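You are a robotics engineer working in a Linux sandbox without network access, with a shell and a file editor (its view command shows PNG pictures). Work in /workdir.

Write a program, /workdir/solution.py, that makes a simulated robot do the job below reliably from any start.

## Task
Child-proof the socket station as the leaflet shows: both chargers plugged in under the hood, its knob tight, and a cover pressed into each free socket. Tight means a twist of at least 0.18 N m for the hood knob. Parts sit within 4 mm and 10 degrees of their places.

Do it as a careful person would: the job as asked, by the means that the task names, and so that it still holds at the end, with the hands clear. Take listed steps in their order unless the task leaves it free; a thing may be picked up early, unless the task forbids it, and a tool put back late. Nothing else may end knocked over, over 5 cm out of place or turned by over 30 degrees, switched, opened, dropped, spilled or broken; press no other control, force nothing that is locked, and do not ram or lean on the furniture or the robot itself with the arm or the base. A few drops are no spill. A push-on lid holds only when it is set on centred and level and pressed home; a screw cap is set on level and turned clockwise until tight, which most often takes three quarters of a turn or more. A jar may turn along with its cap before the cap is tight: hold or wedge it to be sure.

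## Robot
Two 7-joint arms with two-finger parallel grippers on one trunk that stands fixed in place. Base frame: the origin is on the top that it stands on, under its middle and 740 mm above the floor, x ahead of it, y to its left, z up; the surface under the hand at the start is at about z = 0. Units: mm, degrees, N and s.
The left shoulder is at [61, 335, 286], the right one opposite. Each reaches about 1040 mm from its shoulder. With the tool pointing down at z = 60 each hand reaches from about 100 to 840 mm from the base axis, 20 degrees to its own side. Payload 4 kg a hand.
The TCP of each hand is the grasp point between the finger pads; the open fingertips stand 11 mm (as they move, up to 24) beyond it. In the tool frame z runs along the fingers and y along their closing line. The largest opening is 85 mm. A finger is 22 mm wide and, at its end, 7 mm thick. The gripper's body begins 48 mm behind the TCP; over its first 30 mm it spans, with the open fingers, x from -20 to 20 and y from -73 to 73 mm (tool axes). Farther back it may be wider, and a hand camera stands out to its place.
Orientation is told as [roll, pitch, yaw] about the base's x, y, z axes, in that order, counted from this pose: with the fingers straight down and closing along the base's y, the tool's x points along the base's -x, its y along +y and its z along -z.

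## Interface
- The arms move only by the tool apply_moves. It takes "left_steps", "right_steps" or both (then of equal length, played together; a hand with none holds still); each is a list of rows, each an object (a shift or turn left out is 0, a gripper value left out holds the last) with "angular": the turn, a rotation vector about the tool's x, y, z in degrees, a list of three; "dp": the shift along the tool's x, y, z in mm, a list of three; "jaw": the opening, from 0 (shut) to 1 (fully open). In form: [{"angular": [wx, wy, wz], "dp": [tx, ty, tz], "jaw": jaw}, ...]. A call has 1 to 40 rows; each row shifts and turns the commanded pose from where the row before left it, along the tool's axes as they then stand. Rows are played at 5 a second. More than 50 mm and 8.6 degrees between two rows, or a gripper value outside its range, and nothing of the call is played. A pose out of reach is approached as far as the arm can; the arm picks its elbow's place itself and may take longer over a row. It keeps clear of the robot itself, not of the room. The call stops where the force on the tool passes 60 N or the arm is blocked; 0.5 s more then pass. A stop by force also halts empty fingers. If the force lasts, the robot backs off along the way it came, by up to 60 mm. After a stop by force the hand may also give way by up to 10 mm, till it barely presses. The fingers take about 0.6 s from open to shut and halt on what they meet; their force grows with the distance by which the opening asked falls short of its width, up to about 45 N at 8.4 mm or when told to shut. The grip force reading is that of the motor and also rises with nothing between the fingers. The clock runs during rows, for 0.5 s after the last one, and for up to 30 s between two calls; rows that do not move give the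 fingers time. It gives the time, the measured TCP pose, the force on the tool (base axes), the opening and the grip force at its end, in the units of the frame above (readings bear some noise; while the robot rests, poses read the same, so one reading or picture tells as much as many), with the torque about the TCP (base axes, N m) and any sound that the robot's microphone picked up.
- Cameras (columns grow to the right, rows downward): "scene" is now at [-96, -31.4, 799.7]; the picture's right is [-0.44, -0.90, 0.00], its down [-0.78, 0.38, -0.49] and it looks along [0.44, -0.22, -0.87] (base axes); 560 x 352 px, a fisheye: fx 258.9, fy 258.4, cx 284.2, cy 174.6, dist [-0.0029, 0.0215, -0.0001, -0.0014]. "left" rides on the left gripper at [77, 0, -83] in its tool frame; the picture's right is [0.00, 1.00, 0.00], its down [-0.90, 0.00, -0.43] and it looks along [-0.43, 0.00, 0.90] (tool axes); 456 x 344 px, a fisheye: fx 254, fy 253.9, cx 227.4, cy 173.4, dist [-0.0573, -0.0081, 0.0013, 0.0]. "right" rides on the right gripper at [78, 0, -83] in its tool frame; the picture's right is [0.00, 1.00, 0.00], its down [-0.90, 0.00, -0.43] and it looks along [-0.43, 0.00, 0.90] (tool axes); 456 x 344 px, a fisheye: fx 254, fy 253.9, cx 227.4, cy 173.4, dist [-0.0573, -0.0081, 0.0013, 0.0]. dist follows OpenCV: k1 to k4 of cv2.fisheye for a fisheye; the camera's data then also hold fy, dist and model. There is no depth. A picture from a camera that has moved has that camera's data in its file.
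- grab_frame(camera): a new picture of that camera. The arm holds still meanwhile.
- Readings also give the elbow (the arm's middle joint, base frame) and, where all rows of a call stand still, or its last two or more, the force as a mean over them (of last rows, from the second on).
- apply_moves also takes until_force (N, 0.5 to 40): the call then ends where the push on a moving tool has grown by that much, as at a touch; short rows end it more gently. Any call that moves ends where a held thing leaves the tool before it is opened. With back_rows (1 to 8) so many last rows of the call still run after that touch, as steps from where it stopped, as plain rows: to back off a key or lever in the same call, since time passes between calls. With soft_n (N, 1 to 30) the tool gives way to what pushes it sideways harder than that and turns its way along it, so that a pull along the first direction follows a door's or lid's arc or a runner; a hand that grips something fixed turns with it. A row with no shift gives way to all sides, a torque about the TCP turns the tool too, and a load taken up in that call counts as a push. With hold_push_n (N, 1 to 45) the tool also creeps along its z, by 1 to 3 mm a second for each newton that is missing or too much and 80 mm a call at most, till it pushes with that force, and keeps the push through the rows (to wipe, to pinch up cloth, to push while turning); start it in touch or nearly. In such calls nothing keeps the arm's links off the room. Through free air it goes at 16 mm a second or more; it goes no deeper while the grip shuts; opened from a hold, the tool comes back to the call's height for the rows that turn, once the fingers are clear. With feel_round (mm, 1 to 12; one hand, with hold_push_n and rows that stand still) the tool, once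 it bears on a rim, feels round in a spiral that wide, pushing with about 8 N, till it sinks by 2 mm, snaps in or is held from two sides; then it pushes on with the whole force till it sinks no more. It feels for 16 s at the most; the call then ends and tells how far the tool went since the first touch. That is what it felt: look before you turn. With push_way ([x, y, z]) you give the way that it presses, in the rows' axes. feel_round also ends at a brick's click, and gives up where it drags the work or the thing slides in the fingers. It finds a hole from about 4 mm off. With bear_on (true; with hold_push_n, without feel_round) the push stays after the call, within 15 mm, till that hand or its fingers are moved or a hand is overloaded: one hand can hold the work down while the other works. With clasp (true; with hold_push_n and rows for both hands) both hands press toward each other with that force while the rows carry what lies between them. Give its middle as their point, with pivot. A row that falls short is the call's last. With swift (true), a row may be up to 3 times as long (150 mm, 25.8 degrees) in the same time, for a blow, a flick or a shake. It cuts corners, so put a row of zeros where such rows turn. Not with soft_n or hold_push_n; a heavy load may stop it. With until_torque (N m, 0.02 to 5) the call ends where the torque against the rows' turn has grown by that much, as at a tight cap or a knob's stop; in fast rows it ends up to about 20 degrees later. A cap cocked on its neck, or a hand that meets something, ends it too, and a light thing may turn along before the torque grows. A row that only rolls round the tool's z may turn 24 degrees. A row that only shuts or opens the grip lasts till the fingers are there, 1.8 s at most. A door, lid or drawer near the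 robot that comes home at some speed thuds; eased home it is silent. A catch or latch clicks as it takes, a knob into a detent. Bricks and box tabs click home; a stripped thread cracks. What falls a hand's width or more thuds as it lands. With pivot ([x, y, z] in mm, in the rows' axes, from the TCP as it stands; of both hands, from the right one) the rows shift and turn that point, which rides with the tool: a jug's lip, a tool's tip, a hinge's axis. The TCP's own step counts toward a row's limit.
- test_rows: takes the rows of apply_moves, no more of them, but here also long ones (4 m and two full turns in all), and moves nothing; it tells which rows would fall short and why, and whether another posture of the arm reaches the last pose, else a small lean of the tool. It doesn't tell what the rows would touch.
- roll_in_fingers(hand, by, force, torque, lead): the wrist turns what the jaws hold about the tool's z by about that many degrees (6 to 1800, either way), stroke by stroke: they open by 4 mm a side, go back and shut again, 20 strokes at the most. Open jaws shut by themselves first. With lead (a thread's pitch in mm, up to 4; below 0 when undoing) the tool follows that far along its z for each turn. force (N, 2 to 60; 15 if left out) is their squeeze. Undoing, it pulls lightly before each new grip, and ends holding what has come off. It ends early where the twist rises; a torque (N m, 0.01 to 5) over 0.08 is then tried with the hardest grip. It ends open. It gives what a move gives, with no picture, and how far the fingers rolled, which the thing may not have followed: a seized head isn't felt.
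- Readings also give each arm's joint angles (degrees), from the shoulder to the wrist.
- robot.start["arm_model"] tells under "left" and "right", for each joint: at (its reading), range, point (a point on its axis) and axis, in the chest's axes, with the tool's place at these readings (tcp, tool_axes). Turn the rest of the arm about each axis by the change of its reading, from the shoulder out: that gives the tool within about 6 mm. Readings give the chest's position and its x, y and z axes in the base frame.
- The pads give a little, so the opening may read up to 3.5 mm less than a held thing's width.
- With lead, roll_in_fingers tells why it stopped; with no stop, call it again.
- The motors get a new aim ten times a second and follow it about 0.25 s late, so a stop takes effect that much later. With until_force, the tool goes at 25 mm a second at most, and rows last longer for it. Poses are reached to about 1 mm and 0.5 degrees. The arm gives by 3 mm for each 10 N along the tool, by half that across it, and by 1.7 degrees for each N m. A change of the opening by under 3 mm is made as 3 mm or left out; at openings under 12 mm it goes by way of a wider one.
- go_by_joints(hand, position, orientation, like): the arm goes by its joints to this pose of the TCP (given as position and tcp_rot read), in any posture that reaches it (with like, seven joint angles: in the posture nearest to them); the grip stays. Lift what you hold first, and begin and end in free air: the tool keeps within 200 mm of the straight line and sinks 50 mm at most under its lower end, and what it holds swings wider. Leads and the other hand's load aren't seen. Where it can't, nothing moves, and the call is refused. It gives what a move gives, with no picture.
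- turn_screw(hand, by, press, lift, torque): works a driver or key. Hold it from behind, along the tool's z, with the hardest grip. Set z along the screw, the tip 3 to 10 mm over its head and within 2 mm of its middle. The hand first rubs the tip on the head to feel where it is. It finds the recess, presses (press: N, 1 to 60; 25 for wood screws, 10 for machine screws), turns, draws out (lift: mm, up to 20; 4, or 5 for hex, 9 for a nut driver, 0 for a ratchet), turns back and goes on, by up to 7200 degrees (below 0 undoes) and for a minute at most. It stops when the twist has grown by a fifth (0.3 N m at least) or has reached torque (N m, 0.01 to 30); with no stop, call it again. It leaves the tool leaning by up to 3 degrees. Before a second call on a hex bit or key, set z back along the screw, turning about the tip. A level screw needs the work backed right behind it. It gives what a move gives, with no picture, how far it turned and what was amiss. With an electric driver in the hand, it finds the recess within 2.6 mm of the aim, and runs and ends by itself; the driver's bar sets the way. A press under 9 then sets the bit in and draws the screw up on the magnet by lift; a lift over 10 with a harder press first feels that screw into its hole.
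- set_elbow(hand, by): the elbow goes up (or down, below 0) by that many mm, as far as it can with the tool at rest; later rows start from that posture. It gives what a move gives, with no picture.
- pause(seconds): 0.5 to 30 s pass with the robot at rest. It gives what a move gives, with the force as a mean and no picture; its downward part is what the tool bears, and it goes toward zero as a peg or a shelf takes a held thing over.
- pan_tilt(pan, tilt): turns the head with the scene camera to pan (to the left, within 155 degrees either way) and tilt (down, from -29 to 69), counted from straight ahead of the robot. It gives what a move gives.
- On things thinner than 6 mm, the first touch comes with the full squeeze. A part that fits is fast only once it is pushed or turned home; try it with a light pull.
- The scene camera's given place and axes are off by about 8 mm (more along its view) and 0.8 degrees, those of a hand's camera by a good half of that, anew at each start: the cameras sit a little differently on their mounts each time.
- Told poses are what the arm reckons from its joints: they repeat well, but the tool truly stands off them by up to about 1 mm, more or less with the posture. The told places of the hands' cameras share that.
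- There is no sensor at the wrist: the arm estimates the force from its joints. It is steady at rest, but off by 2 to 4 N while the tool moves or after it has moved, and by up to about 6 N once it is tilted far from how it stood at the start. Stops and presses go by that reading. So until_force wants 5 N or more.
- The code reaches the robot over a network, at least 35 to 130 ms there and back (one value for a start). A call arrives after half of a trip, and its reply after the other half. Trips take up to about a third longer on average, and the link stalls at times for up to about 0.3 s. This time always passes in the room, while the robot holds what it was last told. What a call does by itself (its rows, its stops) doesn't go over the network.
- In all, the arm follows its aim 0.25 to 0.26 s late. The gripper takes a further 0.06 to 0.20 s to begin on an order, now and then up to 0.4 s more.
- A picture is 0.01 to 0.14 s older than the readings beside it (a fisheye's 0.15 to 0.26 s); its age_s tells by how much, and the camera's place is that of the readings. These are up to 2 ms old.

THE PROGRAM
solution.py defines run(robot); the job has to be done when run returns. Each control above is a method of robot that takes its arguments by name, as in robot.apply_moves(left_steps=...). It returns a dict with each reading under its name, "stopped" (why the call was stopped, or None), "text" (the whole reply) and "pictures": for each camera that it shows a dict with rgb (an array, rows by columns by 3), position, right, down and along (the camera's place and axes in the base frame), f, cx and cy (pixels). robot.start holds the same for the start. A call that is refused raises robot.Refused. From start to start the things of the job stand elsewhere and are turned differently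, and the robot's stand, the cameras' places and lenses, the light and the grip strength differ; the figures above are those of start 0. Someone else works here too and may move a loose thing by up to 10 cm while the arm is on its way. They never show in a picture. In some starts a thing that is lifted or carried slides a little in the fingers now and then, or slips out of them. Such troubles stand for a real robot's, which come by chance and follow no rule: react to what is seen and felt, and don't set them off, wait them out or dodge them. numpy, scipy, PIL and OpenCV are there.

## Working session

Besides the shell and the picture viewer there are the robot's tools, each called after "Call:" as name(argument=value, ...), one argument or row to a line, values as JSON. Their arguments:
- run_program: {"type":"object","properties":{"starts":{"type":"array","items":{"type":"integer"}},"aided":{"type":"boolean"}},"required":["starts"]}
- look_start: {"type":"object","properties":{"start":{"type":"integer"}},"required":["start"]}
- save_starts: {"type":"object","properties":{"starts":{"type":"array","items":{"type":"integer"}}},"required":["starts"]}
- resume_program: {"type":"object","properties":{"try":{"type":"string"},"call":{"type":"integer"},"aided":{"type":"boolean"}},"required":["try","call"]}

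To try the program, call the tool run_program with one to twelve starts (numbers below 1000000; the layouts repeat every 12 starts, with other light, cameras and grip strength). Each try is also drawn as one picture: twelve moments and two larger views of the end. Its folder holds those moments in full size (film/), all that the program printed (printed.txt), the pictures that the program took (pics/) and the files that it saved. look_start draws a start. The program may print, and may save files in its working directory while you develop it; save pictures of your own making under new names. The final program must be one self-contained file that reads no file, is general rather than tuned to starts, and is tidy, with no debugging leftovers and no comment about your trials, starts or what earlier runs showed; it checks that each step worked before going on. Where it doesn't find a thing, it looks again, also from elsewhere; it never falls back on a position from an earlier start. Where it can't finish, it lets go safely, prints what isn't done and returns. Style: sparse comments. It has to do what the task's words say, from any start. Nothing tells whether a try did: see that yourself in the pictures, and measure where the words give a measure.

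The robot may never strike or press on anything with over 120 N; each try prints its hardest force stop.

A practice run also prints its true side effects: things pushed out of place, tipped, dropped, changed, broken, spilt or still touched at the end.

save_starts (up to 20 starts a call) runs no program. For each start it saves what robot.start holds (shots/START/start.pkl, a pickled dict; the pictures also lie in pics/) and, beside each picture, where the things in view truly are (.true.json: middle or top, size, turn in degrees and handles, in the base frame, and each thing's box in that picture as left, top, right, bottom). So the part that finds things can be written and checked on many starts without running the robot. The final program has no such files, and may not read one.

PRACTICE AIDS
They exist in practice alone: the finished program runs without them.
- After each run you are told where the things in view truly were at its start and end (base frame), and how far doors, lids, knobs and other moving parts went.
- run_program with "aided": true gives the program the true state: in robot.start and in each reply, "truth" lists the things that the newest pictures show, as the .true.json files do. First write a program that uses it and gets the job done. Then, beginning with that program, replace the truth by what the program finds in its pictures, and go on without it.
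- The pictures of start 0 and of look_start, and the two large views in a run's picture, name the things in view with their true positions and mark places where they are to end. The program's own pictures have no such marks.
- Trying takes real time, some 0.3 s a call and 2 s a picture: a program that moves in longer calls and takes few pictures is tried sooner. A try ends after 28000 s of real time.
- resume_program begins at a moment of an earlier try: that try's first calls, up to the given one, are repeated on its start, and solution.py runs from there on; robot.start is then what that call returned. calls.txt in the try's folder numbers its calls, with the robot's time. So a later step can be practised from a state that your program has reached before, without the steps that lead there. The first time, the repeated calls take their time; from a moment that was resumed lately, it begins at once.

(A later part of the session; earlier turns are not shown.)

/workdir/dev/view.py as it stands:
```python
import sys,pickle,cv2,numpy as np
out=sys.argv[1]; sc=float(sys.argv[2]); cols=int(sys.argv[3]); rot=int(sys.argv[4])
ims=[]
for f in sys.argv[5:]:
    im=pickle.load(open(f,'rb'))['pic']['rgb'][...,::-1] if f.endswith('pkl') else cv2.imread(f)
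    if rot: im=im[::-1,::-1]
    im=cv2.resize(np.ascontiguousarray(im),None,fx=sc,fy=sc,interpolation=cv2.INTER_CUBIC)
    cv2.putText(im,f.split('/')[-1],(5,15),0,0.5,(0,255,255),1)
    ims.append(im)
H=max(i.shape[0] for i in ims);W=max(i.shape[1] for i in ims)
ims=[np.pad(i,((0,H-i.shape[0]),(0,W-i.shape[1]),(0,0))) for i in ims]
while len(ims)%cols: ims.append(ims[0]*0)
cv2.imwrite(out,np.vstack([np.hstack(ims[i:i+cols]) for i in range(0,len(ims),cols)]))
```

View /workdir/dev/v1.png

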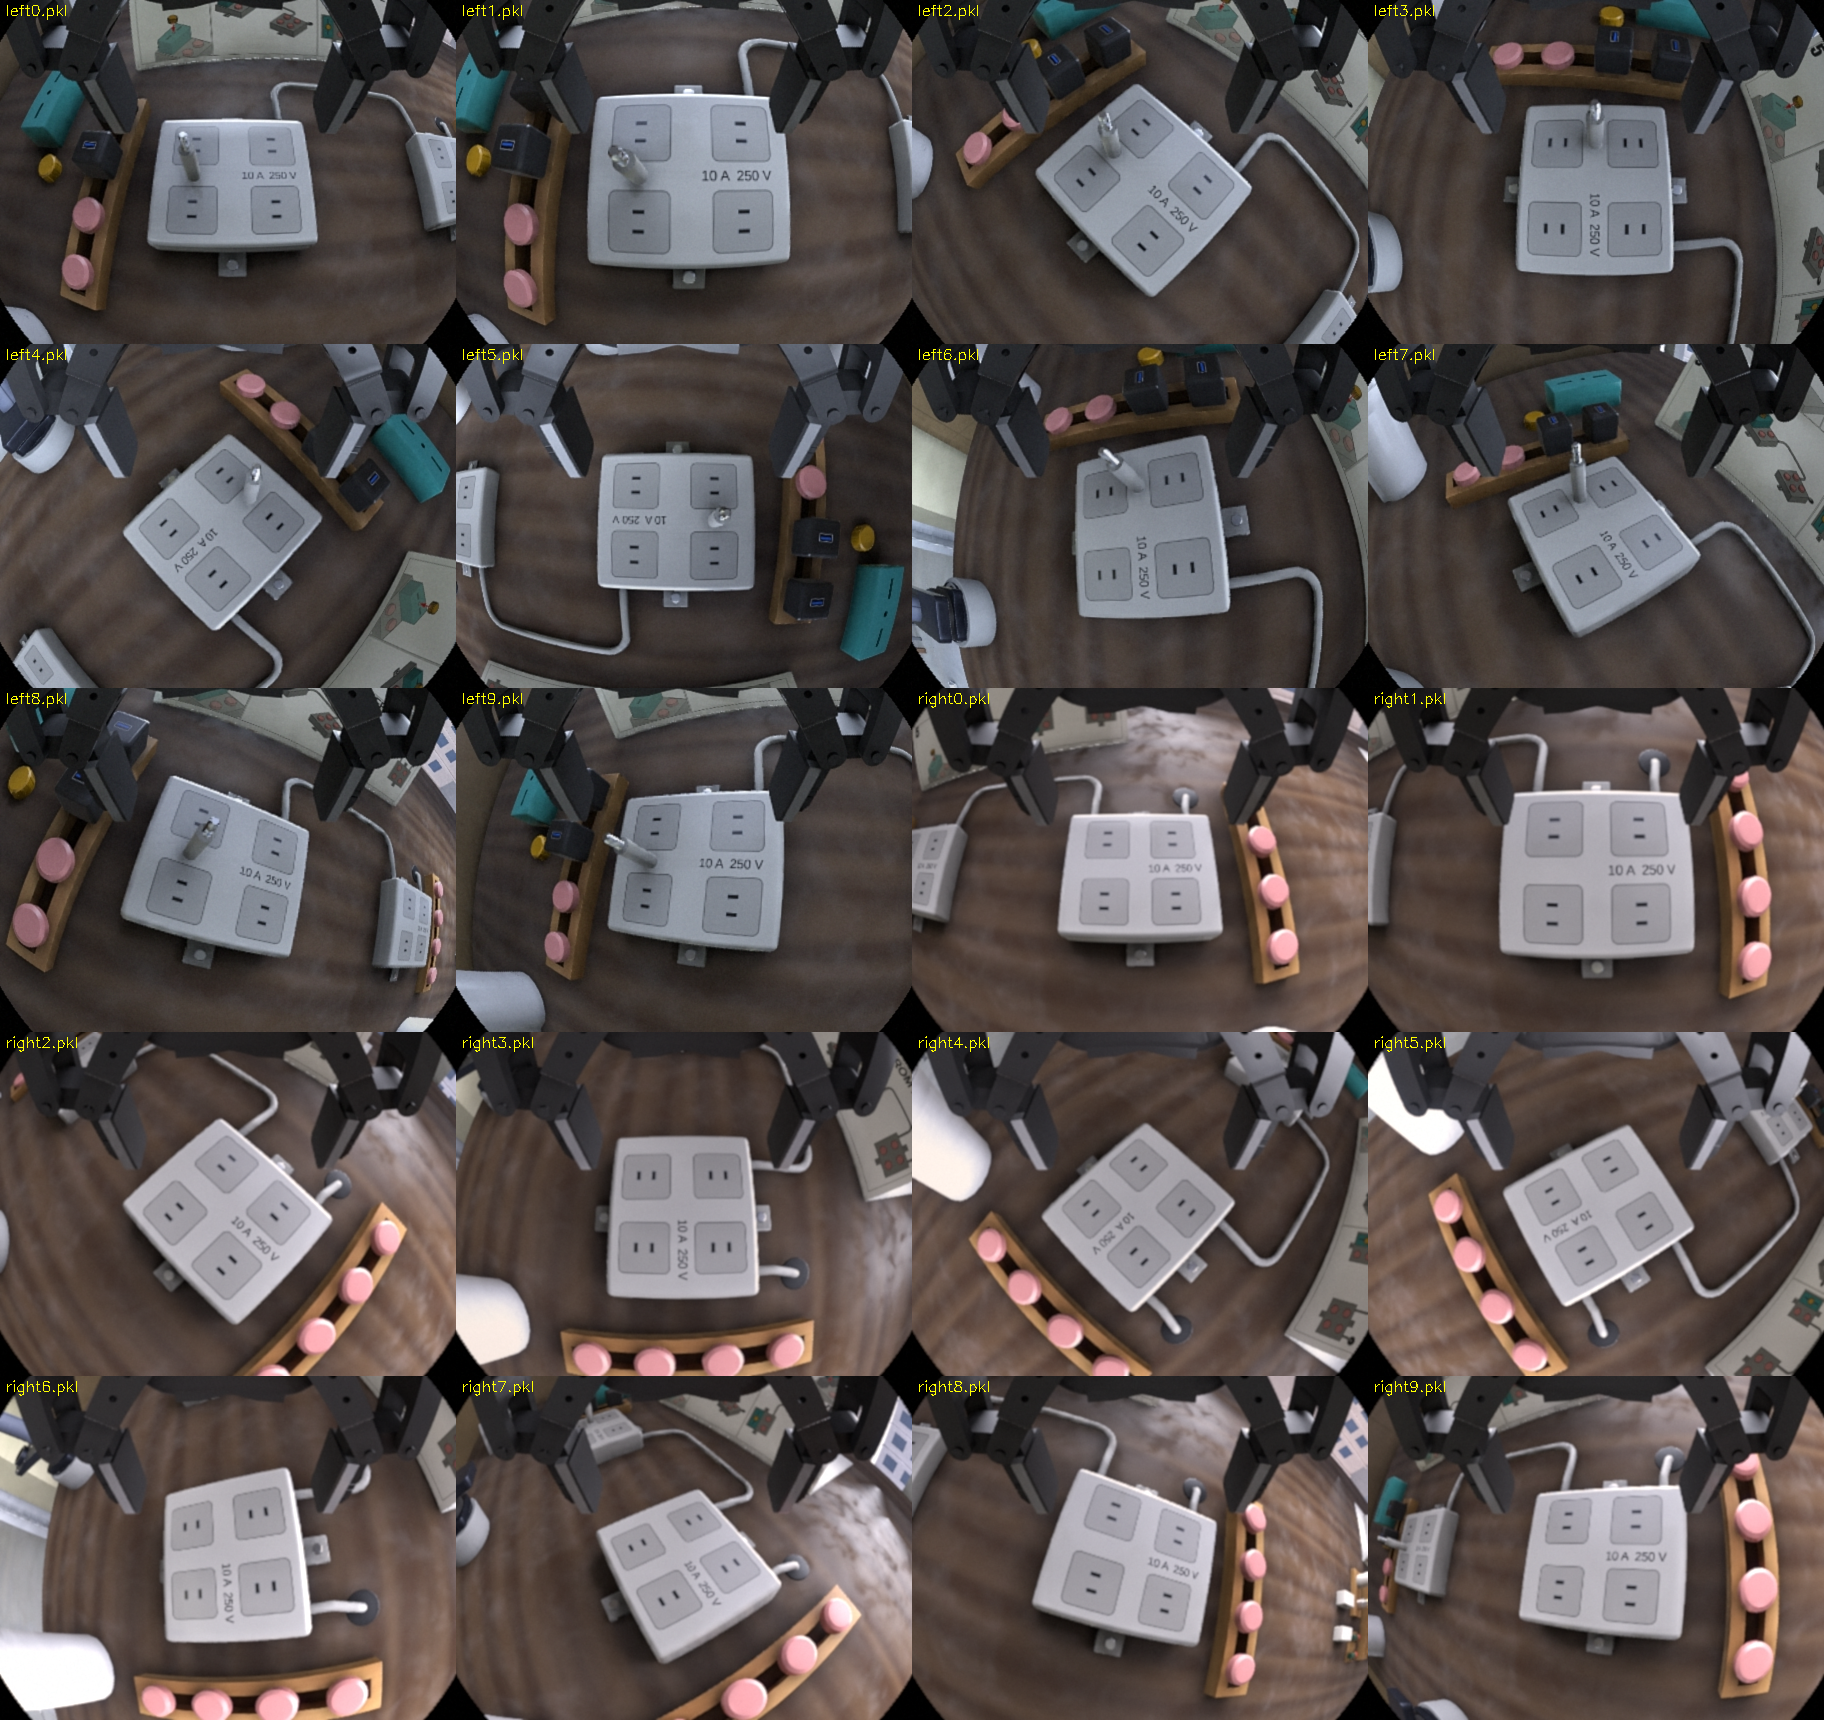

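```bash
cd /workdir; cat > dev/geo.py <<'E'
import numpy as np, cv2, pickle
from scipy.spatial.transform import Rotation as Rot
from scipy.optimize import least_squares
class View:
    def __init__(s,pic,fix=np.zeros(6)):
        s.pic=pic; s.rgb=pic['rgb']
        A=np.stack([pic['right'],pic['down'],pic['along']],1).astype(float)
        u,_,vt=np.linalg.svd(A); s.A0=u@vt; s.p0=np.array(pic['position'],float)
        s.f=np.array([pic['f'],pic['fy']]); s.c=np.array([pic['cx'],pic['cy']]); s.k=np.array(pic['dist'])
        s.set(fix)
    def set(s,fix):
        s.p=s.p0+s.A0@fix[:3]; s.A=s.A0@Rot.from_rotvec(np.radians(fix[3:6])).as_matrix()
        s.fs=1+(fix[6]/100 if len(fix)>6 else 0)
        s.dc=fix[7:9] if len(fix)>7 else 0
        return s
    def project(s,P):
        q=(np.asarray(P,float)-s.p)@s.A
        r=np.hypot(q[...,0],q[...,1])+1e-9; t=np.arctan2(r,q[...,2]); t2=t*t
        d=t*(1+t2*(s.k[0]+t2*(s.k[1]+t2*(s.k[2]+t2*s.k[3]))))
        return q[...,:2]*(d/r)[...,None]*s.f*s.fs+s.c+s.dc
    def ray(s,uv):
        m=(np.asarray(uv,float)-s.c-s.dc)/s.f/s.fs; d=np.linalg.norm(m,axis=-1)+1e-9; t=d.copy()
        for _ in range(12):
            t2=t*t; t=d/(1+t2*(s.k[0]+t2*(s.k[1]+t2*(s.k[2]+t2*s.k[3]))))
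        return np.concatenate([m*(np.sin(t)/d)[...,None],np.cos(t)[...,None]],-1)@s.A.T
    def at(s,uv,z):
        r=s.ray(uv); return s.p+r*((z-s.p[2])/r[...,2])[...,None]
    def ortho(s,c,z,half,res,yaw=0):
        n=int(round(half/res)); g=np.arange(n,-n-1,-1)*res
        a,b=np.meshgrid(g,g,indexing='ij'); cs,sn=np.cos(np.radians(yaw)),np.sin(np.radians(yaw))
        P=np.stack([c[0]+a*cs-b*sn,c[1]+a*sn+b*cs,a*0+z],-1)
        uv=s.project(P).astype(np.float32)
        return cv2.remap(s.rgb,uv[...,0],uv[...,1],cv2.INTER_CUBIC),P
def load(f): return pickle.load(open(f,'rb'))
def triangulate(views,uvs):
    M=np.zeros((3,3));b=np.zeros(3)
    for v,uv in zip(views,uvs):
        r=v.ray(np.array(uv,float)); N=np.eye(3)-np.outer(r,r); M+=N; b+=N@v.p
    return np.linalg.solve(M,b)
E
cat > dev/ba.py <<'E'
import sys; sys.path.insert(0,'dev')
from geo import *
np.set_printoptions(precision=2,suppress=True,linewidth=150)
def blobs(v):
    g=cv2.cvtColor(v.rgb,cv2.COLOR_RGB2GRAY).astype(np.float32)
    bg=cv2.morphologyEx(cv2.GaussianBlur(g,(0,0),0.7),cv2.MORPH_CLOSE,np.ones((9,9),np.uint8))
    d=(bg-g)/np.maximum(bg,1)
    n,lab,st,ce=cv2.connectedComponentsWithStats(((d>0.25)&(bg>70)).astype(np.uint8))
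    out=[]
    for i in range(1,n):
        if 6<st[i,4]<120:
            m=cv2.dilate((lab==i).astype(np.uint8),np.ones((3,3),np.uint8))>0
            w=np.clip(d[m]-0.1,0,1); ys,xs=np.nonzero(m); out.append([(xs*w).sum()/w.sum(),(ys*w).sum()/w.sum()])
    return np.array(out)
for h,c in (('left',[270,95]),('right',[272,-210])):
    vs=[View(load(f'runs/004_start1/{h}{i}.pkl')['pic']) for i in range(10)]
    im,P=vs[1].ortho(c,35,90,0.25); cv2.imwrite(f'dev/o_{h}.png',im[...,::-1])
    B=[blobs(v) for v in vs]
    model=np.array([[sx*31+d*6.35,sy*32] for sx in(1,-1) for sy in(1,-1) for d in (1,-1)])
    obs=[]
    for i,v in enumerate(vs):
        pts=v.at(B[i],35)[:,:2]
        best=None
        for dx in np.arange(-20,20,1.):
            for dy in np.arange(-20,20,1.):
                D=np.linalg.norm((model+c+[dx,dy])[:,None]-pts[None],axis=2); sc=np.minimum(D.min(1),5).sum()
                if best is None or sc<best[0]: best=(sc,D,dx,dy)
        for j in range(8):
            if best[1][j].min()<4.5: obs.append((i,j,B[i][best[1][j].argmin()]))
        print(h,i,best[0],best[2:])
    for nf in (6,7):
      ob=list(obs)
      for it in range(3):
        def res(x):
            for v in vs: v.set(x[:nf])
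            X=x[nf:].reshape(8,3)
            return np.concatenate([vs[i].project(X[j])-uv for i,j,uv in ob])
        x0=np.r_[np.zeros(nf),np.c_[model+c,np.full(8,35)].ravel()]
        r=least_squares(res,x0,loss='soft_l1',f_scale=0.5)
        e=np.linalg.norm(r.fun.reshape(-1,2),axis=1); n0=len(ob)
        ee=r.fun.reshape(-1,2); ii=np.array([o[0] for o in ob])
        ob=[o for o,k in zip(ob,e) if k<1.8]
      print(h,'fix',r.x[:nf],'rms',np.sqrt((e**2).mean()),n0); X=r.x[nf:].reshape(8,3); print(X.T)
      print(np.array([ee[ii==i].mean(0) for i in range(10)]).T); print(np.array([ee[ii==i].std(0) for i in range(10)]).T)
      C=(X[0::2]+X[1::2])/2; print('gap',np.linalg.norm(X[0::2]-X[1::2],axis=1),'dx',np.linalg.norm(C[:2]-C[2:],axis=1),'dy',np.linalg.norm(C[0::2]-C[1::2],axis=1))
      if nf==6: np.save(f'dev/fix_{h}.npy',r.x[:6])
E
python3 dev/ba.py
```

```text
left 0 18.4947800426905 (np.float64(-6.0), np.float64(-6.0))
left 1 21.10990990506705 (np.float64(-5.0), np.float64(-8.0))
left 2 21.83555197582518 (np.float64(-5.0), np.float64(-12.0))
left 3 21.66323997554987 (np.float64(-1.0), np.float64(-9.0))
left 4 21.549225234763796 (np.float64(2.0), np.float64(-14.0))
left 5 21.667394097561537 (np.float64(5.0), np.float64(-5.0))
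left 6 20.984088514915705 (np.float64(-2.0), np.float64(-14.0))
left 7 18.53839321484678 (np.float64(-5.0), np.float64(-12.0))
left 8 18.311573836812073 (np.float64(-6.0), np.float64(-9.0))
left 9 21.877727548677473 (np.float64(-6.0), np.float64(-9.0))
left fix [-1.2   3.47  4.7  -0.29 -0.06 -0.04] rms 0.1952619083114707 47
[[306.75 293.87 306.28 293.47 245.87 233.05 245.63 232.78]
 [123.09 122.97  54.15  54.18 123.07 123.05  54.3   54.31]
 [ 32.91  33.25  33.79  33.67  33.38  33.49  33.66  33.76]]
[[-0.05 -0.07  0.05  0.26 -0.03 -0.   -0.07 -0.13  0.2   0.03]
 [-0.   -0.11 -0.14 -0.02  0.16 -0.14 -0.06  0.08 -0.06  0.21]]
[[0.15 0.11 0.06 0.09 0.07 0.07 0.05 0.05 0.04 0.06]
 [0.07 0.14 0.04 0.03 0.1  0.06 0.04 0.06 0.02 0.02]]
gap [12.89 12.81 12.81 12.85] dx [60.85 60.67] dy [68.87 68.75]
left fix [-1.2   3.47  4.71 -0.29 -0.06 -0.05 -0.02] rms 0.19526251247184404 47
[[306.76 293.88 306.28 293.47 245.86 233.05 245.63 232.77]
 [123.09 122.97  54.15  54.17 123.07 123.06  54.29  54.31]
 [ 32.91  33.25  33.79  33.67  33.38  33.49  33.66  33.77]]
[[-0.05 -0.07  0.05  0.26 -0.03 -0.   -0.07 -0.13  0.2   0.03]
 [-0.   -0.11 -0.14 -0.02  0.16 -0.14 -0.06  0.08 -0.06  0.21]]
[[0.15 0.11 0.06 0.09 0.07 0.07 0.05 0.05 0.04 0.06]
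 [0.07 0.14 0.04 0.03 0.1  0.06 0.04 0.06 0.02 0.02]]
gap [12.89 12.81 12.82 12.86] dx [60.86 60.68] dy [68.88 68.77]
right 0 25.95944019942472 (np.float64(-10.0), np.float64(-1.0))
right 1 22.93424191601572 (np.float64(-8.0), np.float64(-1.0))
right 2 23.77323746442444 (np.float64(-7.0), np.float64(-6.0))
right 3 24.187977626855748 (np.float64(-2.0), np.float64(-7.0))
right 4 23.66550000578764 (np.float64(3.0), np.float64(-5.0))
right 5 22.59615986052305 (np.float64(4.0), np.float64(-4.0))
right 6 23.845293414694837 (np.float64(-2.0), np.float64(-7.0))
right 7 27.463697484185044 (np.float64(-5.0), np.float64(-5.0))
right 8 23.187126853472826 (np.float64(-8.0), np.float64(-3.0))
right 9 23.57384379530241 (np.float64(-8.0), np.float64(-2.0))
right fix [-0.51  2.93 -1.24 -0.95  0.24 -0.3 ] rms 0.17899423909920284 76
[[ 305.88  293.23  306.41  293.75  245.9   233.22  246.49  233.81]
 [-180.47 -180.51 -240.42 -240.51 -181.02 -181.12 -241.   -241.1 ]
 [  34.85   34.66   34.74   34.7    34.91   34.95   34.69   34.81]]
[[ 0.03 -0.1   0.01  0.16 -0.03 -0.03 -0.04  0.14 -0.   -0.06]
 [ 0.2  -0.02  0.25 -0.04 -0.03 -0.09  0.04 -0.07 -0.02 -0.23]]
[[0.06 0.06 0.05 0.03 0.07 0.09 0.05 0.07 0.05 0.11]
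 [0.04 0.06 0.07 0.07 0.07 0.03 0.09 0.05 0.05 0.03]]
gap [12.65 12.66 12.68 12.68] dx [60.   59.94] dy [59.98 59.98]
right fix [-0.52  2.92 -1.4  -0.95  0.24 -0.28  0.61] rms 0.17862215481037352 76
[[ 305.7   293.12  306.23  293.63  246.04  233.43  246.61  233.99]
 [-180.65 -180.69 -240.27 -240.37 -181.17 -181.26 -240.84 -240.93]
 [  34.83   34.65   34.7    34.68   34.88   34.9    34.67   34.78]]
[[ 0.03 -0.11  0.02  0.16 -0.03 -0.04 -0.03  0.14 -0.   -0.07]
 [ 0.2  -0.02  0.25 -0.04 -0.03 -0.1   0.04 -0.07 -0.02 -0.22]]
[[0.06 0.06 0.05 0.03 0.06 0.09 0.05 0.07 0.05 0.11]
 [0.04 0.06 0.07 0.07 0.07 0.03 0.09 0.06 0.06 0.04]]
gap [12.58 12.6  12.61 12.62] dx [59.68 59.63] dy [59.65 59.67]
```

```bash
cd /workdir; sed -i 's/sy\*32\]/sy*(34 if h=="left" else 30)]/; s/sx\*31/sx*30/' dev/ba.py; python3 dev/ba.py | grep -v float64 | head -14
cat > dev/o1.py <<'E'
import sys; sys.path.insert(0,'dev')
from geo import *
def grid(im,half,res,step=10):
    im=im.copy(); n=im.shape[0]//2
    for k in range(-int(half//step),int(half//step)+1):
        q=int(n-k*step/res)
        cv2.line(im,(q,0),(q,8),(255,255,0),1); cv2.line(im,(0,q),(8,q),(255,255,0),1)
        cv2.putText(im,str(k*step),(q-8,20),0,0.3,(255,255,0)); cv2.putText(im,str(k*step),(10,q+3),0,0.3,(255,255,0))
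        for m in range(-int(half//step),int(half//step)+1):
            cv2.circle(im,(q,int(n-m*step/res)),1,(255,0,0),-1)
    return im
if __name__=='__main__':
    ims=[]
    for h,c in (('left',[269.5,88.6]),('right',[269.8,-210.8])):
        v=View(load(f'runs/004_start1/{h}1.pkl')['pic'],np.load(f'dev/fix_{h}.npy'))
        ims.append(grid(v.ortho(c,35,90,0.2)[0],90,0.2))
    cv2.imwrite('dev/v1.png',np.hstack(ims)[...,::-1])
E
python3 dev/o1.py
```

```text
left fix [-1.48  3.39  6.9  -0.33  0.01 -0.19] rms 0.2731331889881208 79
[[306.1  293.5  306.06 293.37 246.03 233.34 246.08 233.39]
 [122.74 122.96  54.68  54.67 122.65 122.64  54.66  54.64]
 [ 33.61  33.19  33.82  33.74  33.72  33.75  33.69  33.76]]
[[-0.03 -0.1   0.06  0.41 -0.11 -0.01 -0.16 -0.11 -0.01  0.03]
 [ 0.03 -0.05 -0.13  0.14  0.04 -0.12 -0.12  0.12 -0.12  0.21]]
[[0.14 0.1  0.09 0.06 0.11 0.13 0.1  0.08 0.43 0.06]
 [0.08 0.06 0.08 0.11 0.06 0.05 0.07 0.04 0.2  0.06]]
gap [12.6  12.69 12.69 12.69] dx [60.11 59.98] dy [68.17 67.99]
left fix [-1.48  3.4   7.08 -0.33  0.01 -0.18 -0.72] rms 0.2729128409463206 79
[[306.35 293.67 306.29 293.52 245.89 233.11 245.93 233.15]
 [122.92 123.14  54.41  54.41 122.82 122.82  54.41  54.38]
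 [ 33.61  33.2   33.86  33.76  33.73  33.78  33.71  33.79]]
[[-0.03 -0.1   0.06  0.41 -0.11 -0.01 -0.15 -0.11 -0.01  0.03]
```

View /workdir/dev/v1.png

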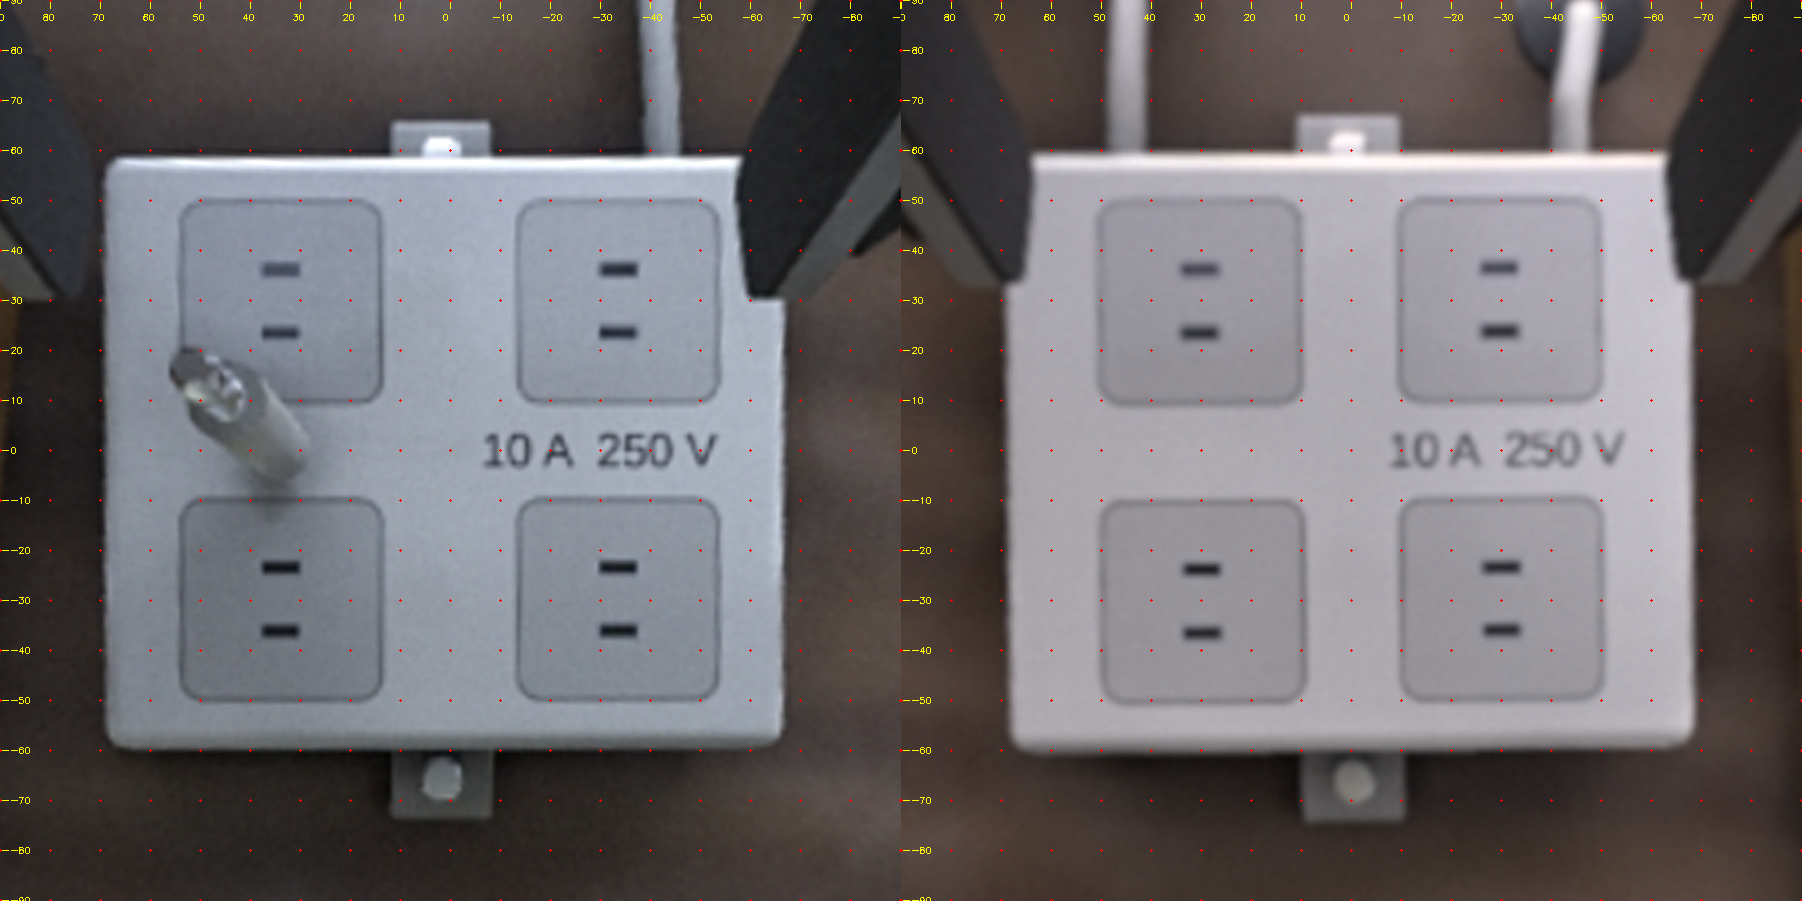

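```bash
cd /workdir; cat > dev/base.py <<'E'
import numpy as np, cv2, pickle
from scipy.spatial.transform import Rotation as Rot
R0=np.diag([-1.,1,-1])
def rpy(r,p,y): return Rot.from_euler('xyz',[r,p,y],degrees=True).as_matrix()@R0
class Bot:
    def __init__(s,robot):
        s.r=robot; s.last=robot.start; s.cmd={h:s.pose(h) for h in('left','right')}
    def pose(s,h):
        return np.array(s.last[h+'_position'],float), rpy(*s.last[h+'_tcp_rot'])
    def rows(s,p0,Ra,p1,Rb,step=45,turn=8,jaw=None,n=1):
        rv=Rot.from_matrix(Ra.T@Rb).as_rotvec()
        n=max(n,int(np.ceil(np.linalg.norm(p1-p0)/step)),int(np.ceil(np.degrees(np.linalg.norm(rv))/turn)))
        out=[];R=Ra
        for i in range(n):
            row={'dp':(R.T@(p1-p0)/n).tolist(),'angular':np.degrees(rv/n).tolist()}
            if jaw is not None: row['jaw']=jaw
            out.append(row); R=R@Rot.from_rotvec(rv/n).as_matrix()
        return out
    def move(s,h,p,R=None,step=45,jaw=None,still=1,**kw):
        p0,Ra=s.cmd[h]; R=Ra if R is None else R
        rows=s.rows(p0,Ra,np.array(p,float),R,step=step,jaw=jaw)+[{}]*still
        for i in range(0,len(rows),40):
            s.last=s.r.apply_moves(**{h+'_steps':rows[i:i+40]},**kw)
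            if s.last['stopped']: print('STOP',s.last['stopped']); break
        s.cmd[h]=s.pose(h) if s.last['stopped'] else (np.array(p,float),R)
        return s.last
    def jaw(s,h,w):
        s.last=s.r.apply_moves(**{h+'_steps':[{'jaw':w/85},{},{}]})
    def pr(s,tag,h='left'):
        r=s.last; print(tag,r['time'],r[h+'_position'],r[h+'_tcp_rot'],'F',r[h+'_contact_force'],'M',r[h+'_moment'],'w',r[h+'_width'],r[h+'_gripper_force'],r[h+'_joint angles'],[l for l in r['text'].split('\n') if not any(l.startswith(k) for k in('left','right','time','chest','head'))])
    def shot(s,h,name):
        rep=s.r.grab_frame(camera=h)
        pic=rep['pictures'][h]
        pickle.dump({'pic':pic,'read':{k:v for k,v in s.last.items() if k!='pictures'},'truth':rep.get('truth')},open(f'{name}.pkl','wb'))
        return pic
    def cam_at(s,h,c,R,**kw):
        return s.move(h,np.array(c,float)-R@np.array([77,0,-83.]),R,**kw)
E
cat dev/base.py > solution.py; cat >> solution.py <<'E'
def run(robot):
    b=Bot(robot)
    b.move('right',[300,-150,260],rpy(0,0,0))
    # post from the side
    b.move('left',[300,250,250],rpy(0,0,0))
    b.move('right',[290,0,125],rpy(60,0,0)); b.pr('post','right'); b.shot('right','post0')
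    b.move('right',[310,40,135],rpy(50,0,0)); b.pr('post','right'); b.shot('right','post1')
    b.move('right',[270,-110,230],rpy(80,0,0)); b.pr('side','right')
    for name,p,yaw,w in (('cover',[231,223,47],-6,50),('charger',[287,218,55],-6,52),('knob',[289,311,27],0,50),('hood',[379,328,45],-5,75)):
        R=rpy(0,0,yaw)
        b.move('left',[p[0],p[1],150],R,jaw=w/85)
        b.move('left',p,R,step=20); b.pr('down')
        b.shot('left',name+'_0')
        b.jaw('left',0); b.pr('grip')
        b.shot('left',name+'_1')
        b.move('left',[p[0],p[1],150],R,step=20); b.pr('up')
        b.shot('left',name+'_2')
        b.move('left',[250,60,250],rpy(0,0,0)); b.pr('show')
        b.shot('right',name+'_3')
        b.move('left',[250,60,250],rpy(-70,0,0)); b.pr('show')
        b.shot('right',name+'_4')
        b.move('left',[250,60,250],rpy(0,0,0))
        b.move('left',[p[0],p[1],150],R)
        b.move('left',np.add(p,[0,0,0.5]),R,step=15); b.pr('back')
        b.jaw('left',w)
        b.move('left',[p[0],p[1],150],R)
E
```

```text
(no output)
```

Call:
run_program(
  starts=[1],
)

```text
start 1: the program ran to its end; ended at 90 s after 71 calls; force stops 1, the hardest at 87 N; side effects: pressed on balcony with the arm or base; picture: runs/005_start1/film.png
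truly, at the start (base frame, mm): charger hood middle [379.0, 328.0, 25.0], turned -95.0 degrees; wall charger middle [342.0, 212.0, 34.0], turned -96.0 degrees; wall charger middle [287.0, 218.0, 34.0], turned -96.0 degrees; socket cover middle [231.0, 223.0, 21.0], turned -96.0 degrees; socket cover middle [175.0, 229.0, 21.0], turned -96.0 degrees; socket cover middle [358.0, -336.0, 21.0], turned -88.0 degrees; socket cover middle [302.0, -338.0, 21.0], turned -88.0 degrees; socket cover middle [246.0, -340.0, 21.0], turned -88.0 degrees; socket cover middle [191.0, -342.0, 21.0], turned -88.0 degrees; hood knob middle [289.0, 311.0, 9.0], turned 172.0 degrees; socket leaflet middle [561.0, 24.0, 133.0], turned -85.0 degrees; plug rail middle [274.0, -339.0, 11.0], turned -88.0 degrees; plug rail middle [259.0, 221.0, 11.0], turned -96.0 degrees
truly, at the end (base frame, mm): charger hood middle [382.0, 329.0, 25.0], turned -99.0 degrees; wall charger middle [342.0, 211.0, 34.0], turned -96.0 degrees; wall charger middle [285.0, 216.0, 34.0], turned -96.0 degrees; socket cover middle [231.0, 223.0, 21.0], turned -96.0 degrees; socket cover middle [175.0, 229.0, 21.0], turned -96.0 degrees; socket cover middle [358.0, -336.0, 21.0], turned -88.0 degrees; socket cover middle [302.0, -338.0, 21.0], turned -88.0 degrees; socket cover middle [246.0, -340.0, 21.0], turned -88.0 degrees; socket cover middle [191.0, -342.0, 21.0], turned -88.0 degrees; hood knob middle [289.0, 311.0, 9.0], turned 172.0 degrees; plug rail middle [259.0, 220.0, 11.0], turned -96.0 degrees; socket leaflet middle [561.0, 24.0, 133.0], turned -85.0 degrees; plug rail middle [274.0, -339.0, 11.0], turned -88.0 degrees
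: the arm was blocked (upper arm on something outside); the commanded pose is now the measured one']
grip 72.9 [316.4, 312.8, 73.3] [3.0, -2.9, -3.2] F [0.1, -0.6, 8.6] M [0.0, -0.03, -0.18] w 0.0 37.9 [-41.1, 42.6, -71.2, 140.3, 69.4, 47.5, 99.6] ['hardest press of base, trunk or arm so far: 195 N', 'stops so far: 12, the hardest at 87 N']
STOP stopped in row 3 (left hand): the held thing left the tool; the commanded pose is now the measured one
up 74.1 [335.0, 311.7, 95.8] [2.0, -2.2, -4.9] F [-1.3, -1.3, 2.0] M [-0.07, -0.12, -0.09] w 0.0 37.6 [-45.5, 42.3, -76.1, 135.0, 61.7, 51.4, 111.0] ['the left upper arm leant on something, up to 86 N', 'hardest press of base, trunk or arm so far: 195 N', 'stops so far: 12, the hardest at 87 N', 'stopped in row 3 (left hand): the held thing left the tool; the commanded pose is now the measured one']
show 76.4 [249.6, 59.8, 249.7] [0.1, 0.0, 0.1] F [0.2, -0.1, 1.3] M [-0.12, 0.06, -0.02] w 0.0 36.9 [-4.7, 27.1, -83.0, 108.8, 28.8, 70.2, 92.0] ['the left upper arm leant on something, up to 10 N', 'hardest press of base, trunk or arm so far: 195 N', 'stops so far: 12, the hardest at 87 N']
STOP stopped in row 7 (left hand): the arm was blocked (upper arm on something outside); the commanded pose is now the measured one
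show 79.1 [250.1, 48.0, 248.7] [-37.6, -0.4, -0.3] F [0.5, -0.8, 0.5] M [-0.01, -0.22, -0.13] w 0.0 37.5 [-45.3, 39.7, -107.7, 133.8, 37.2, 29.5, 97.1] ['the left upper arm leant on something, up to 46 N', 'hardest press of base, trunk or arm so far: 195 N', 'stops so far: 13, the hardest at 87 N', 'stopped in row 7 (left hand): the arm was blocked (upper arm on something outside); the commanded pose is now the measured one']
STOP stopped in row 8 (left hand): the arm was blocked (upper arm on something outside); the commanded pose is now the measured one
STOP stopped in row 8 (left hand): the arm was blocked (upper arm on something outside); the commanded pose is now the measured one
back 86.7 [373.8, 310.4, 100.8] [1.4, -1.0, -5.3] F [0.3, -0.2, 1.6] M [-0.16, 0.01, -0.15] w 0.0 37.6 [-42.9, 41.8, -70.3, 127.1, 55.8, 51.7, 121.9] ['the left upper arm leant on something, up to 70 N', 'hardest press of base, trunk or arm so far: 195 N', 'stops so far: 15, the hardest at 87 N', 'stopped in row 8 (left hand): the arm was blocked (upper arm on something outside); the commanded pose is now the measured one']
STOP stopped in row 3 (left hand): the arm was blocked; the commanded pose is now the measured one
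```

```bash
cd /workdir; D=$(ls -d runs/* | tail -1); cat $D/printed.txt;  python3 dev/view.py dev/v1.png 1 5 1 $D/cover_*.pkl $D/charger_*.pkl $D/knob_*.pkl $D/hood_*.pkl $D/post*.pkl
```

```text
post 5.8 [290.5, 0.3, 124.5] [60.0, 0.2, 0.0] F [-0.2, -0.8, 0.0] M [-0.04, -0.12, 0.31] w 85.2 0.1 [-27.2, 71.0, -65.7, 144.3, 0.6, -21.8, 174.9] []
post 7.0 [310.2, 40.8, 134.6] [50.1, 0.1, 0.0] F [-0.2, -1.1, 0.4] M [-0.04, -0.16, 0.06] w 85.2 0.1 [-14.2, 53.1, -63.0, 135.6, -4.4, -13.2, 160.2] []
side 8.5 [291.1, -39.5, 186.1] [65.7, 0.3, 0.3] F [0.0, -0.8, 0.1] M [-0.13, 0.14, 0.25] w 85.2 0.2 [-42.8, 67.3, -73.6, 145.0, 22.2, -8.3, 153.3] []
down 11.8 [231.0, 222.4, 97.0] [0.2, 0.1, -6.0] F [-1.3, -1.6, 2.1] M [0.08, -0.31, -0.16] w 50.4 0.1 [-18.6, 25.0, -65.0, 144.9, 45.5, 32.6, 101.1] []
grip 13.4 [231.3, 222.4, 97.3] [0.2, 0.0, -6.0] F [-0.7, -1.8, 1.4] M [0.11, -0.22, -0.21] w 0.0 37.8 [-18.6, 24.9, -65.0, 144.8, 45.4, 32.6, 101.2] []
up 15.4 [231.2, 222.8, 201.0] [0.1, 0.0, -6.0] F [1.6, -0.1, 1.1] M [-0.02, 0.29, -0.08] w 0.0 37.8 [-57.8, 22.8, -108.9, 132.8, 25.8, 57.8, 118.9] []
show 17.3 [250.4, 59.7, 300.3] [0.0, -0.1, -0.2] F [-0.2, 0.0, 0.8] M [-0.03, -0.1, -0.14] w 0.0 37.7 [-7.3, 17.7, -78.4, 102.0, 18.0, 75.1, 104.8] []
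STOP stopped in row 7 (left hand): the arm was blocked (upper arm on something outside); the commanded pose is now the measured one
show 19.4 [247.1, 57.6, 297.0] [-37.7, -0.9, -0.5] F [0.1, -1.7, 0.0] M [0.08, -0.24, -0.14] w 0.0 37.7 [-57.2, 35.8, -117.4, 128.4, 19.4, 36.8, 112.9] ['the left upper arm leant on something, up to 200 N', 'hardest press of base, trunk or arm so far: 195 N', 'stops so far: 1', 'stopped in row 7 (left hand): the arm was blocked (upper arm on something outside); the commanded pose is now the measured one']
back 25.3 [232.8, 221.6, 89.5] [-0.3, 0.7, -5.9] F [-0.3, -1.1, 0.6] M [0.09, 0.03, -0.02] w 0.0 37.7 [-23.9, 46.6, -86.3, 144.9, 63.1, 53.4, 75.5] ['hardest press of base, trunk or arm so far: 195 N', 'stops so far: 1']
down 31.7 [287.9, 216.7, 96.0] [-0.2, 0.6, -6.0] F [-1.7, -1.4, 0.3] M [0.15, -0.33, -0.07] w 53.1 0.1 [-27.5, 51.8, -86.4, 136.0, 62.7, 61.1, 85.9] ['hardest press of base, trunk or arm so far: 195 N', 'stops so far: 1']
grip 33.5 [287.9, 216.8, 96.1] [-0.2, 0.5, -6.0] F [-1.7, -1.4, 0.3] M [0.14, -0.32, -0.06] w 0.0 36.4 [-27.5, 51.7, -86.5, 136.1, 62.7, 61.1, 85.9] ['hardest press of base, trunk or arm so far: 195 N', 'stops so far: 1']
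up 35.3 [289.6, 216.2, 191.4] [-0.3, 0.5, -6.0] F [0.0, -1.7, 0.0] M [0.1, 0.05, 0.04] w 0.0 37.1 [-37.4, 45.4, -103.5, 126.5, 45.7, 73.3, 98.2] ['hardest press of base, trunk or arm so far: 195 N', 'stops so far: 1']
show 37.1 [253.1, 58.6, 292.5] [-0.3, 0.4, -0.1] F [-1.3, 0.1, -0.4] M [-0.06, -0.2, 0.14] w 0.0 37.2 [-7.7, 32.1, -94.0, 102.7, 32.0, 81.0, 87.6] ['hardest press of base, trunk or arm so far: 195 N', 'stops so far: 1']
STOP stopped in row 6 (left hand): the arm was blocked (upper arm on something outside); the commanded pose is now the measured one
show 39.7 [251.8, 45.2, 290.5] [-34.8, -0.3, -0.6] F [0.2, -1.0, 0.0] M [0.06, -0.13, 0.18] w 0.0 36.7 [-40.2, 45.7, -118.1, 126.0, 42.3, 47.3, 85.9] ['the left upper arm leant on something, up to 55 N', 'hardest press of base, trunk or arm so far: 195 N', 'stops so far: 2', 'stopped in row 6 (left hand): the arm was blocked (upper arm on something outside); the commanded pose is now the measured one']
STOP stopped in row 8 (left hand): the force on the tool passed its limit at 87 N (the readings are from after the stop); the commanded pose is now the measured one
back 45.3 [286.0, 217.8, 84.3] [0.2, 0.1, -6.1] F [-1.6, -0.3, 0.0] M [0.11, -0.18, -0.18] w 0.0 36.8 [-25.0, 46.8, -78.7, 137.6, 63.4, 53.2, 87.1] ['hardest press of base, trunk or arm so far: 195 N', 'stops so far: 3, the hardest at 87 N', 'stopped in row 8 (left hand): the force on the tool passed its limit at 87 N (the readings are from after the stop); the commanded pose is now the measured one']
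STOP stopped in row 3 (left hand): the arm was blocked (upper arm on something outside); the commanded pose is now the measured one
STOP stopped in row 4 (left hand): the arm was blocked (upper arm on something outside); the commanded pose is now the measured one
down 50.6 [289.9, 277.5, 115.8] [1.0, -1.1, -3.2] F [-1.5, -1.0, 1.5] M [0.17, -0.15, -0.15] w 49.2 0.1 [-43.7, 44.5, -89.4, 138.6, 57.9, 58.2, 97.8] ['the left upper arm leant on something, up to 57 N', 'hardest press of base, trunk or arm so far: 195 N', 'stops so far: 5, the hardest at 87 N', 'stopped in row 4 (left hand): the arm was blocked (upper arm on something outside); the commanded pose is now the measured one']
grip 52.1 [289.7, 277.4, 115.9] [1.1, -1.1, -3.2] F [-1.6, -1.0, 0.8] M [0.13, -0.15, -0.16] w 0.0 38.4 [-43.7, 44.5, -89.5, 138.6, 57.8, 58.3, 97.9] ['the left upper arm leant on something, up to 6 N', 'hardest press of base, trunk or arm so far: 195 N', 'stops so far: 5, the hardest at 87 N']
STOP stopped in row 2 (left hand): the arm was blocked (upper arm on something outside); the commanded pose is now the measured one
up 53.1 [288.8, 275.2, 118.7] [0.9, -1.2, -4.3] F [0.7, -0.8, 1.4] M [0.23, 0.16, -0.07] w 0.0 38.9 [-43.8, 44.5, -90.4, 138.5, 57.4, 58.6, 98.7] ['the left upper arm leant on something, up to 47 N', 'hardest press of base, trunk or arm so far: 195 N', 'stops so far: 6, the hardest at 87 N', 'stopped in row 2 (left hand): the arm was blocked (upper arm on something outside); the commanded pose is now the measured one']
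show 55.1 [250.5, 60.5, 249.3] [0.2, -0.1, -0.1] F [-0.8, -0.1, 0.9] M [-0.05, -0.13, -0.15] w 0.0 39.0 [-4.9, 31.4, -87.5, 108.7, 33.1, 73.1, 87.0] ['the left upper arm leant on something, up to 13 N', 'hardest press of base, trunk or arm so far: 195 N', 'stops so far: 6, the hardest at 87 N']
STOP stopped in row 7 (left hand): the arm was blocked (upper arm on something outside); the commanded pose is now the measured one
show 57.7 [250.6, 48.3, 248.4] [-36.0, -0.1, -0.3] F [1.5, 1.5, -0.1] M [-0.24, 0.03, -0.23] w 0.0 38.7 [-41.5, 43.4, -109.8, 132.6, 44.6, 35.3, 87.8] ['the left upper arm leant on something, up to 43 N', 'hardest press of base, trunk or arm so far: 195 N', 'stops so far: 7, the hardest at 87 N', 'stopped in row 7 (left hand): the arm was blocked (upper arm on something outside); the commanded pose is now the measured one']
STOP stopped in row 7 (left hand): the arm was blocked (upper arm on something outside); the commanded pose is now the measured one
STOP stopped in row 12 (left hand): the arm was blocked (upper arm on something outside); the commanded pose is now the measured one
back 65.8 [293.3, 307.2, 47.7] [1.2, -0.8, -0.8] F [-0.8, -0.1, 1.0] M [-0.08, -0.18, 0.08] w 0.0 38.8 [-38.2, 46.6, -67.4, 143.8, 76.2, 45.2, 89.8] ['the left upper arm leant on something, up to 56 N', 'hardest press of base, trunk or arm so far: 195 N', 'stops so far: 9, the hardest at 87 N', 'stopped in row 12 (left hand): the arm was blocked (upper arm on something outside); the commanded pose is now the measured one']
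STOP stopped in row 2 (left hand): the arm was blocked; the commanded pose is now the measured one
STOP stopped in row 1 (left hand): the arm was blocked (upper arm on something outside); the commanded pose is now the measured one
STOP stopped in row 3 (left hand): the arm was blocked (upper arm on something outside); the commanded pose is now the measured one
down 71.1 [316.2, 313.3, 70.5] [2.7, -2.6, -3.1] F [-1.8, -1.1, 1.6] M [0.12, -0.28, -0.21] w 75.3 0.1 [-41.2, 43.1, -70.8, 140.3, 69.9, 47.3, 99.6] ['the left upper arm leant on something, up to 63 N', 'hardest press of base, trunk or arm so far: 195 N', 'stops so far: 12, the hardest at 87 N', 'stopped in row 3 (left hand): the arm was blocked (upper arm on something outside); the commanded pose is now the measured one']
grip 72.9 [316.4, 312.8, 73.3] [3.0, -2.9, -3.2] F [0.1, -0.6, 8.6] M [0.0, -0.03, -0.18] w 0.0 37.9 [-41.1, 42.6, -71.2, 140.3, 69.4, 47.5, 99.6] ['hardest press of base, trunk or arm so far: 195 N', 'stops so far: 12, the hardest at 87 N']
STOP stopped in row 3 (left hand): the held thing left the tool; the commanded pose is now the measured one
up 74.1 [335.0, 311.7, 95.8] [2.0, -2.2, -4.9] F [-1.3, -1.3, 2.0] M [-0.07, -0.12, -0.09] w 0.0 37.6 [-45.5, 42.3, -76.1, 135.0, 61.7, 51.4, 111.0] ['the left upper arm leant on something, up to 86 N', 'hardest press of base, trunk or arm so far: 195 N', 'stops so far: 12, the hardest at 87 N', 'stopped in row 3 (left hand): the held thing left the tool; the commanded pose is now the measured one']
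show 76.4 [249.6, 59.8, 249.7] [0.1, 0.0, 0.1] F [0.2, -0.1, 1.3] M [-0.12, 0.06, -0.02] w 0.0 36.9 [-4.7, 27.1, -83.0, 108.8, 28.8, 70.2, 92.0] ['the left upper arm leant on something, up to 10 N', 'hardest press of base, trunk or arm so far: 195 N', 'stops so far: 12, the hardest at 87 N']
STOP stopped in row 7 (left hand): the arm was blocked (upper arm on something outside); the commanded pose is now the measured one
show 79.1 [250.1, 48.0, 248.7] [-37.6, -0.4, -0.3] F [0.5, -0.8, 0.5] M [-0.01, -0.22, -0.13] w 0.0 37.5 [-45.3, 39.7, -107.7, 133.8, 37.2, 29.5, 97.1] ['the left upper arm leant on something, up to 46 N', 'hardest press of base, trunk or arm so far: 195 N', 'stops so far: 13, the hardest at 87 N', 'stopped in row 7 (left hand): the arm was blocked (upper arm on something outside); the commanded pose is now the measured one']
STOP stopped in row 8 (left hand): the arm was blocked (upper arm on something outside); the commanded pose is now the measured one
STOP stopped in row 8 (left hand): the arm was blocked (upper arm on something outside); the commanded pose is now the measured one
back 86.7 [373.8, 310.4, 100.8] [1.4, -1.0, -5.3] F [0.3, -0.2, 1.6] M [-0.16, 0.01, -0.15] w 0.0 37.6 [-42.9, 41.8, -70.3, 127.1, 55.8, 51.7, 121.9] ['the left upper arm leant on something, up to 70 N', 'hardest press of base, trunk or arm so far: 195 N', 'stops so far: 15, the hardest at 87 N', 'stopped in row 8 (left hand): the arm was blocked (upper arm on something outside); the commanded pose is now the measured one']
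STOP stopped in row 3 (left hand): the arm was blocked; the commanded pose is now the measured one
```

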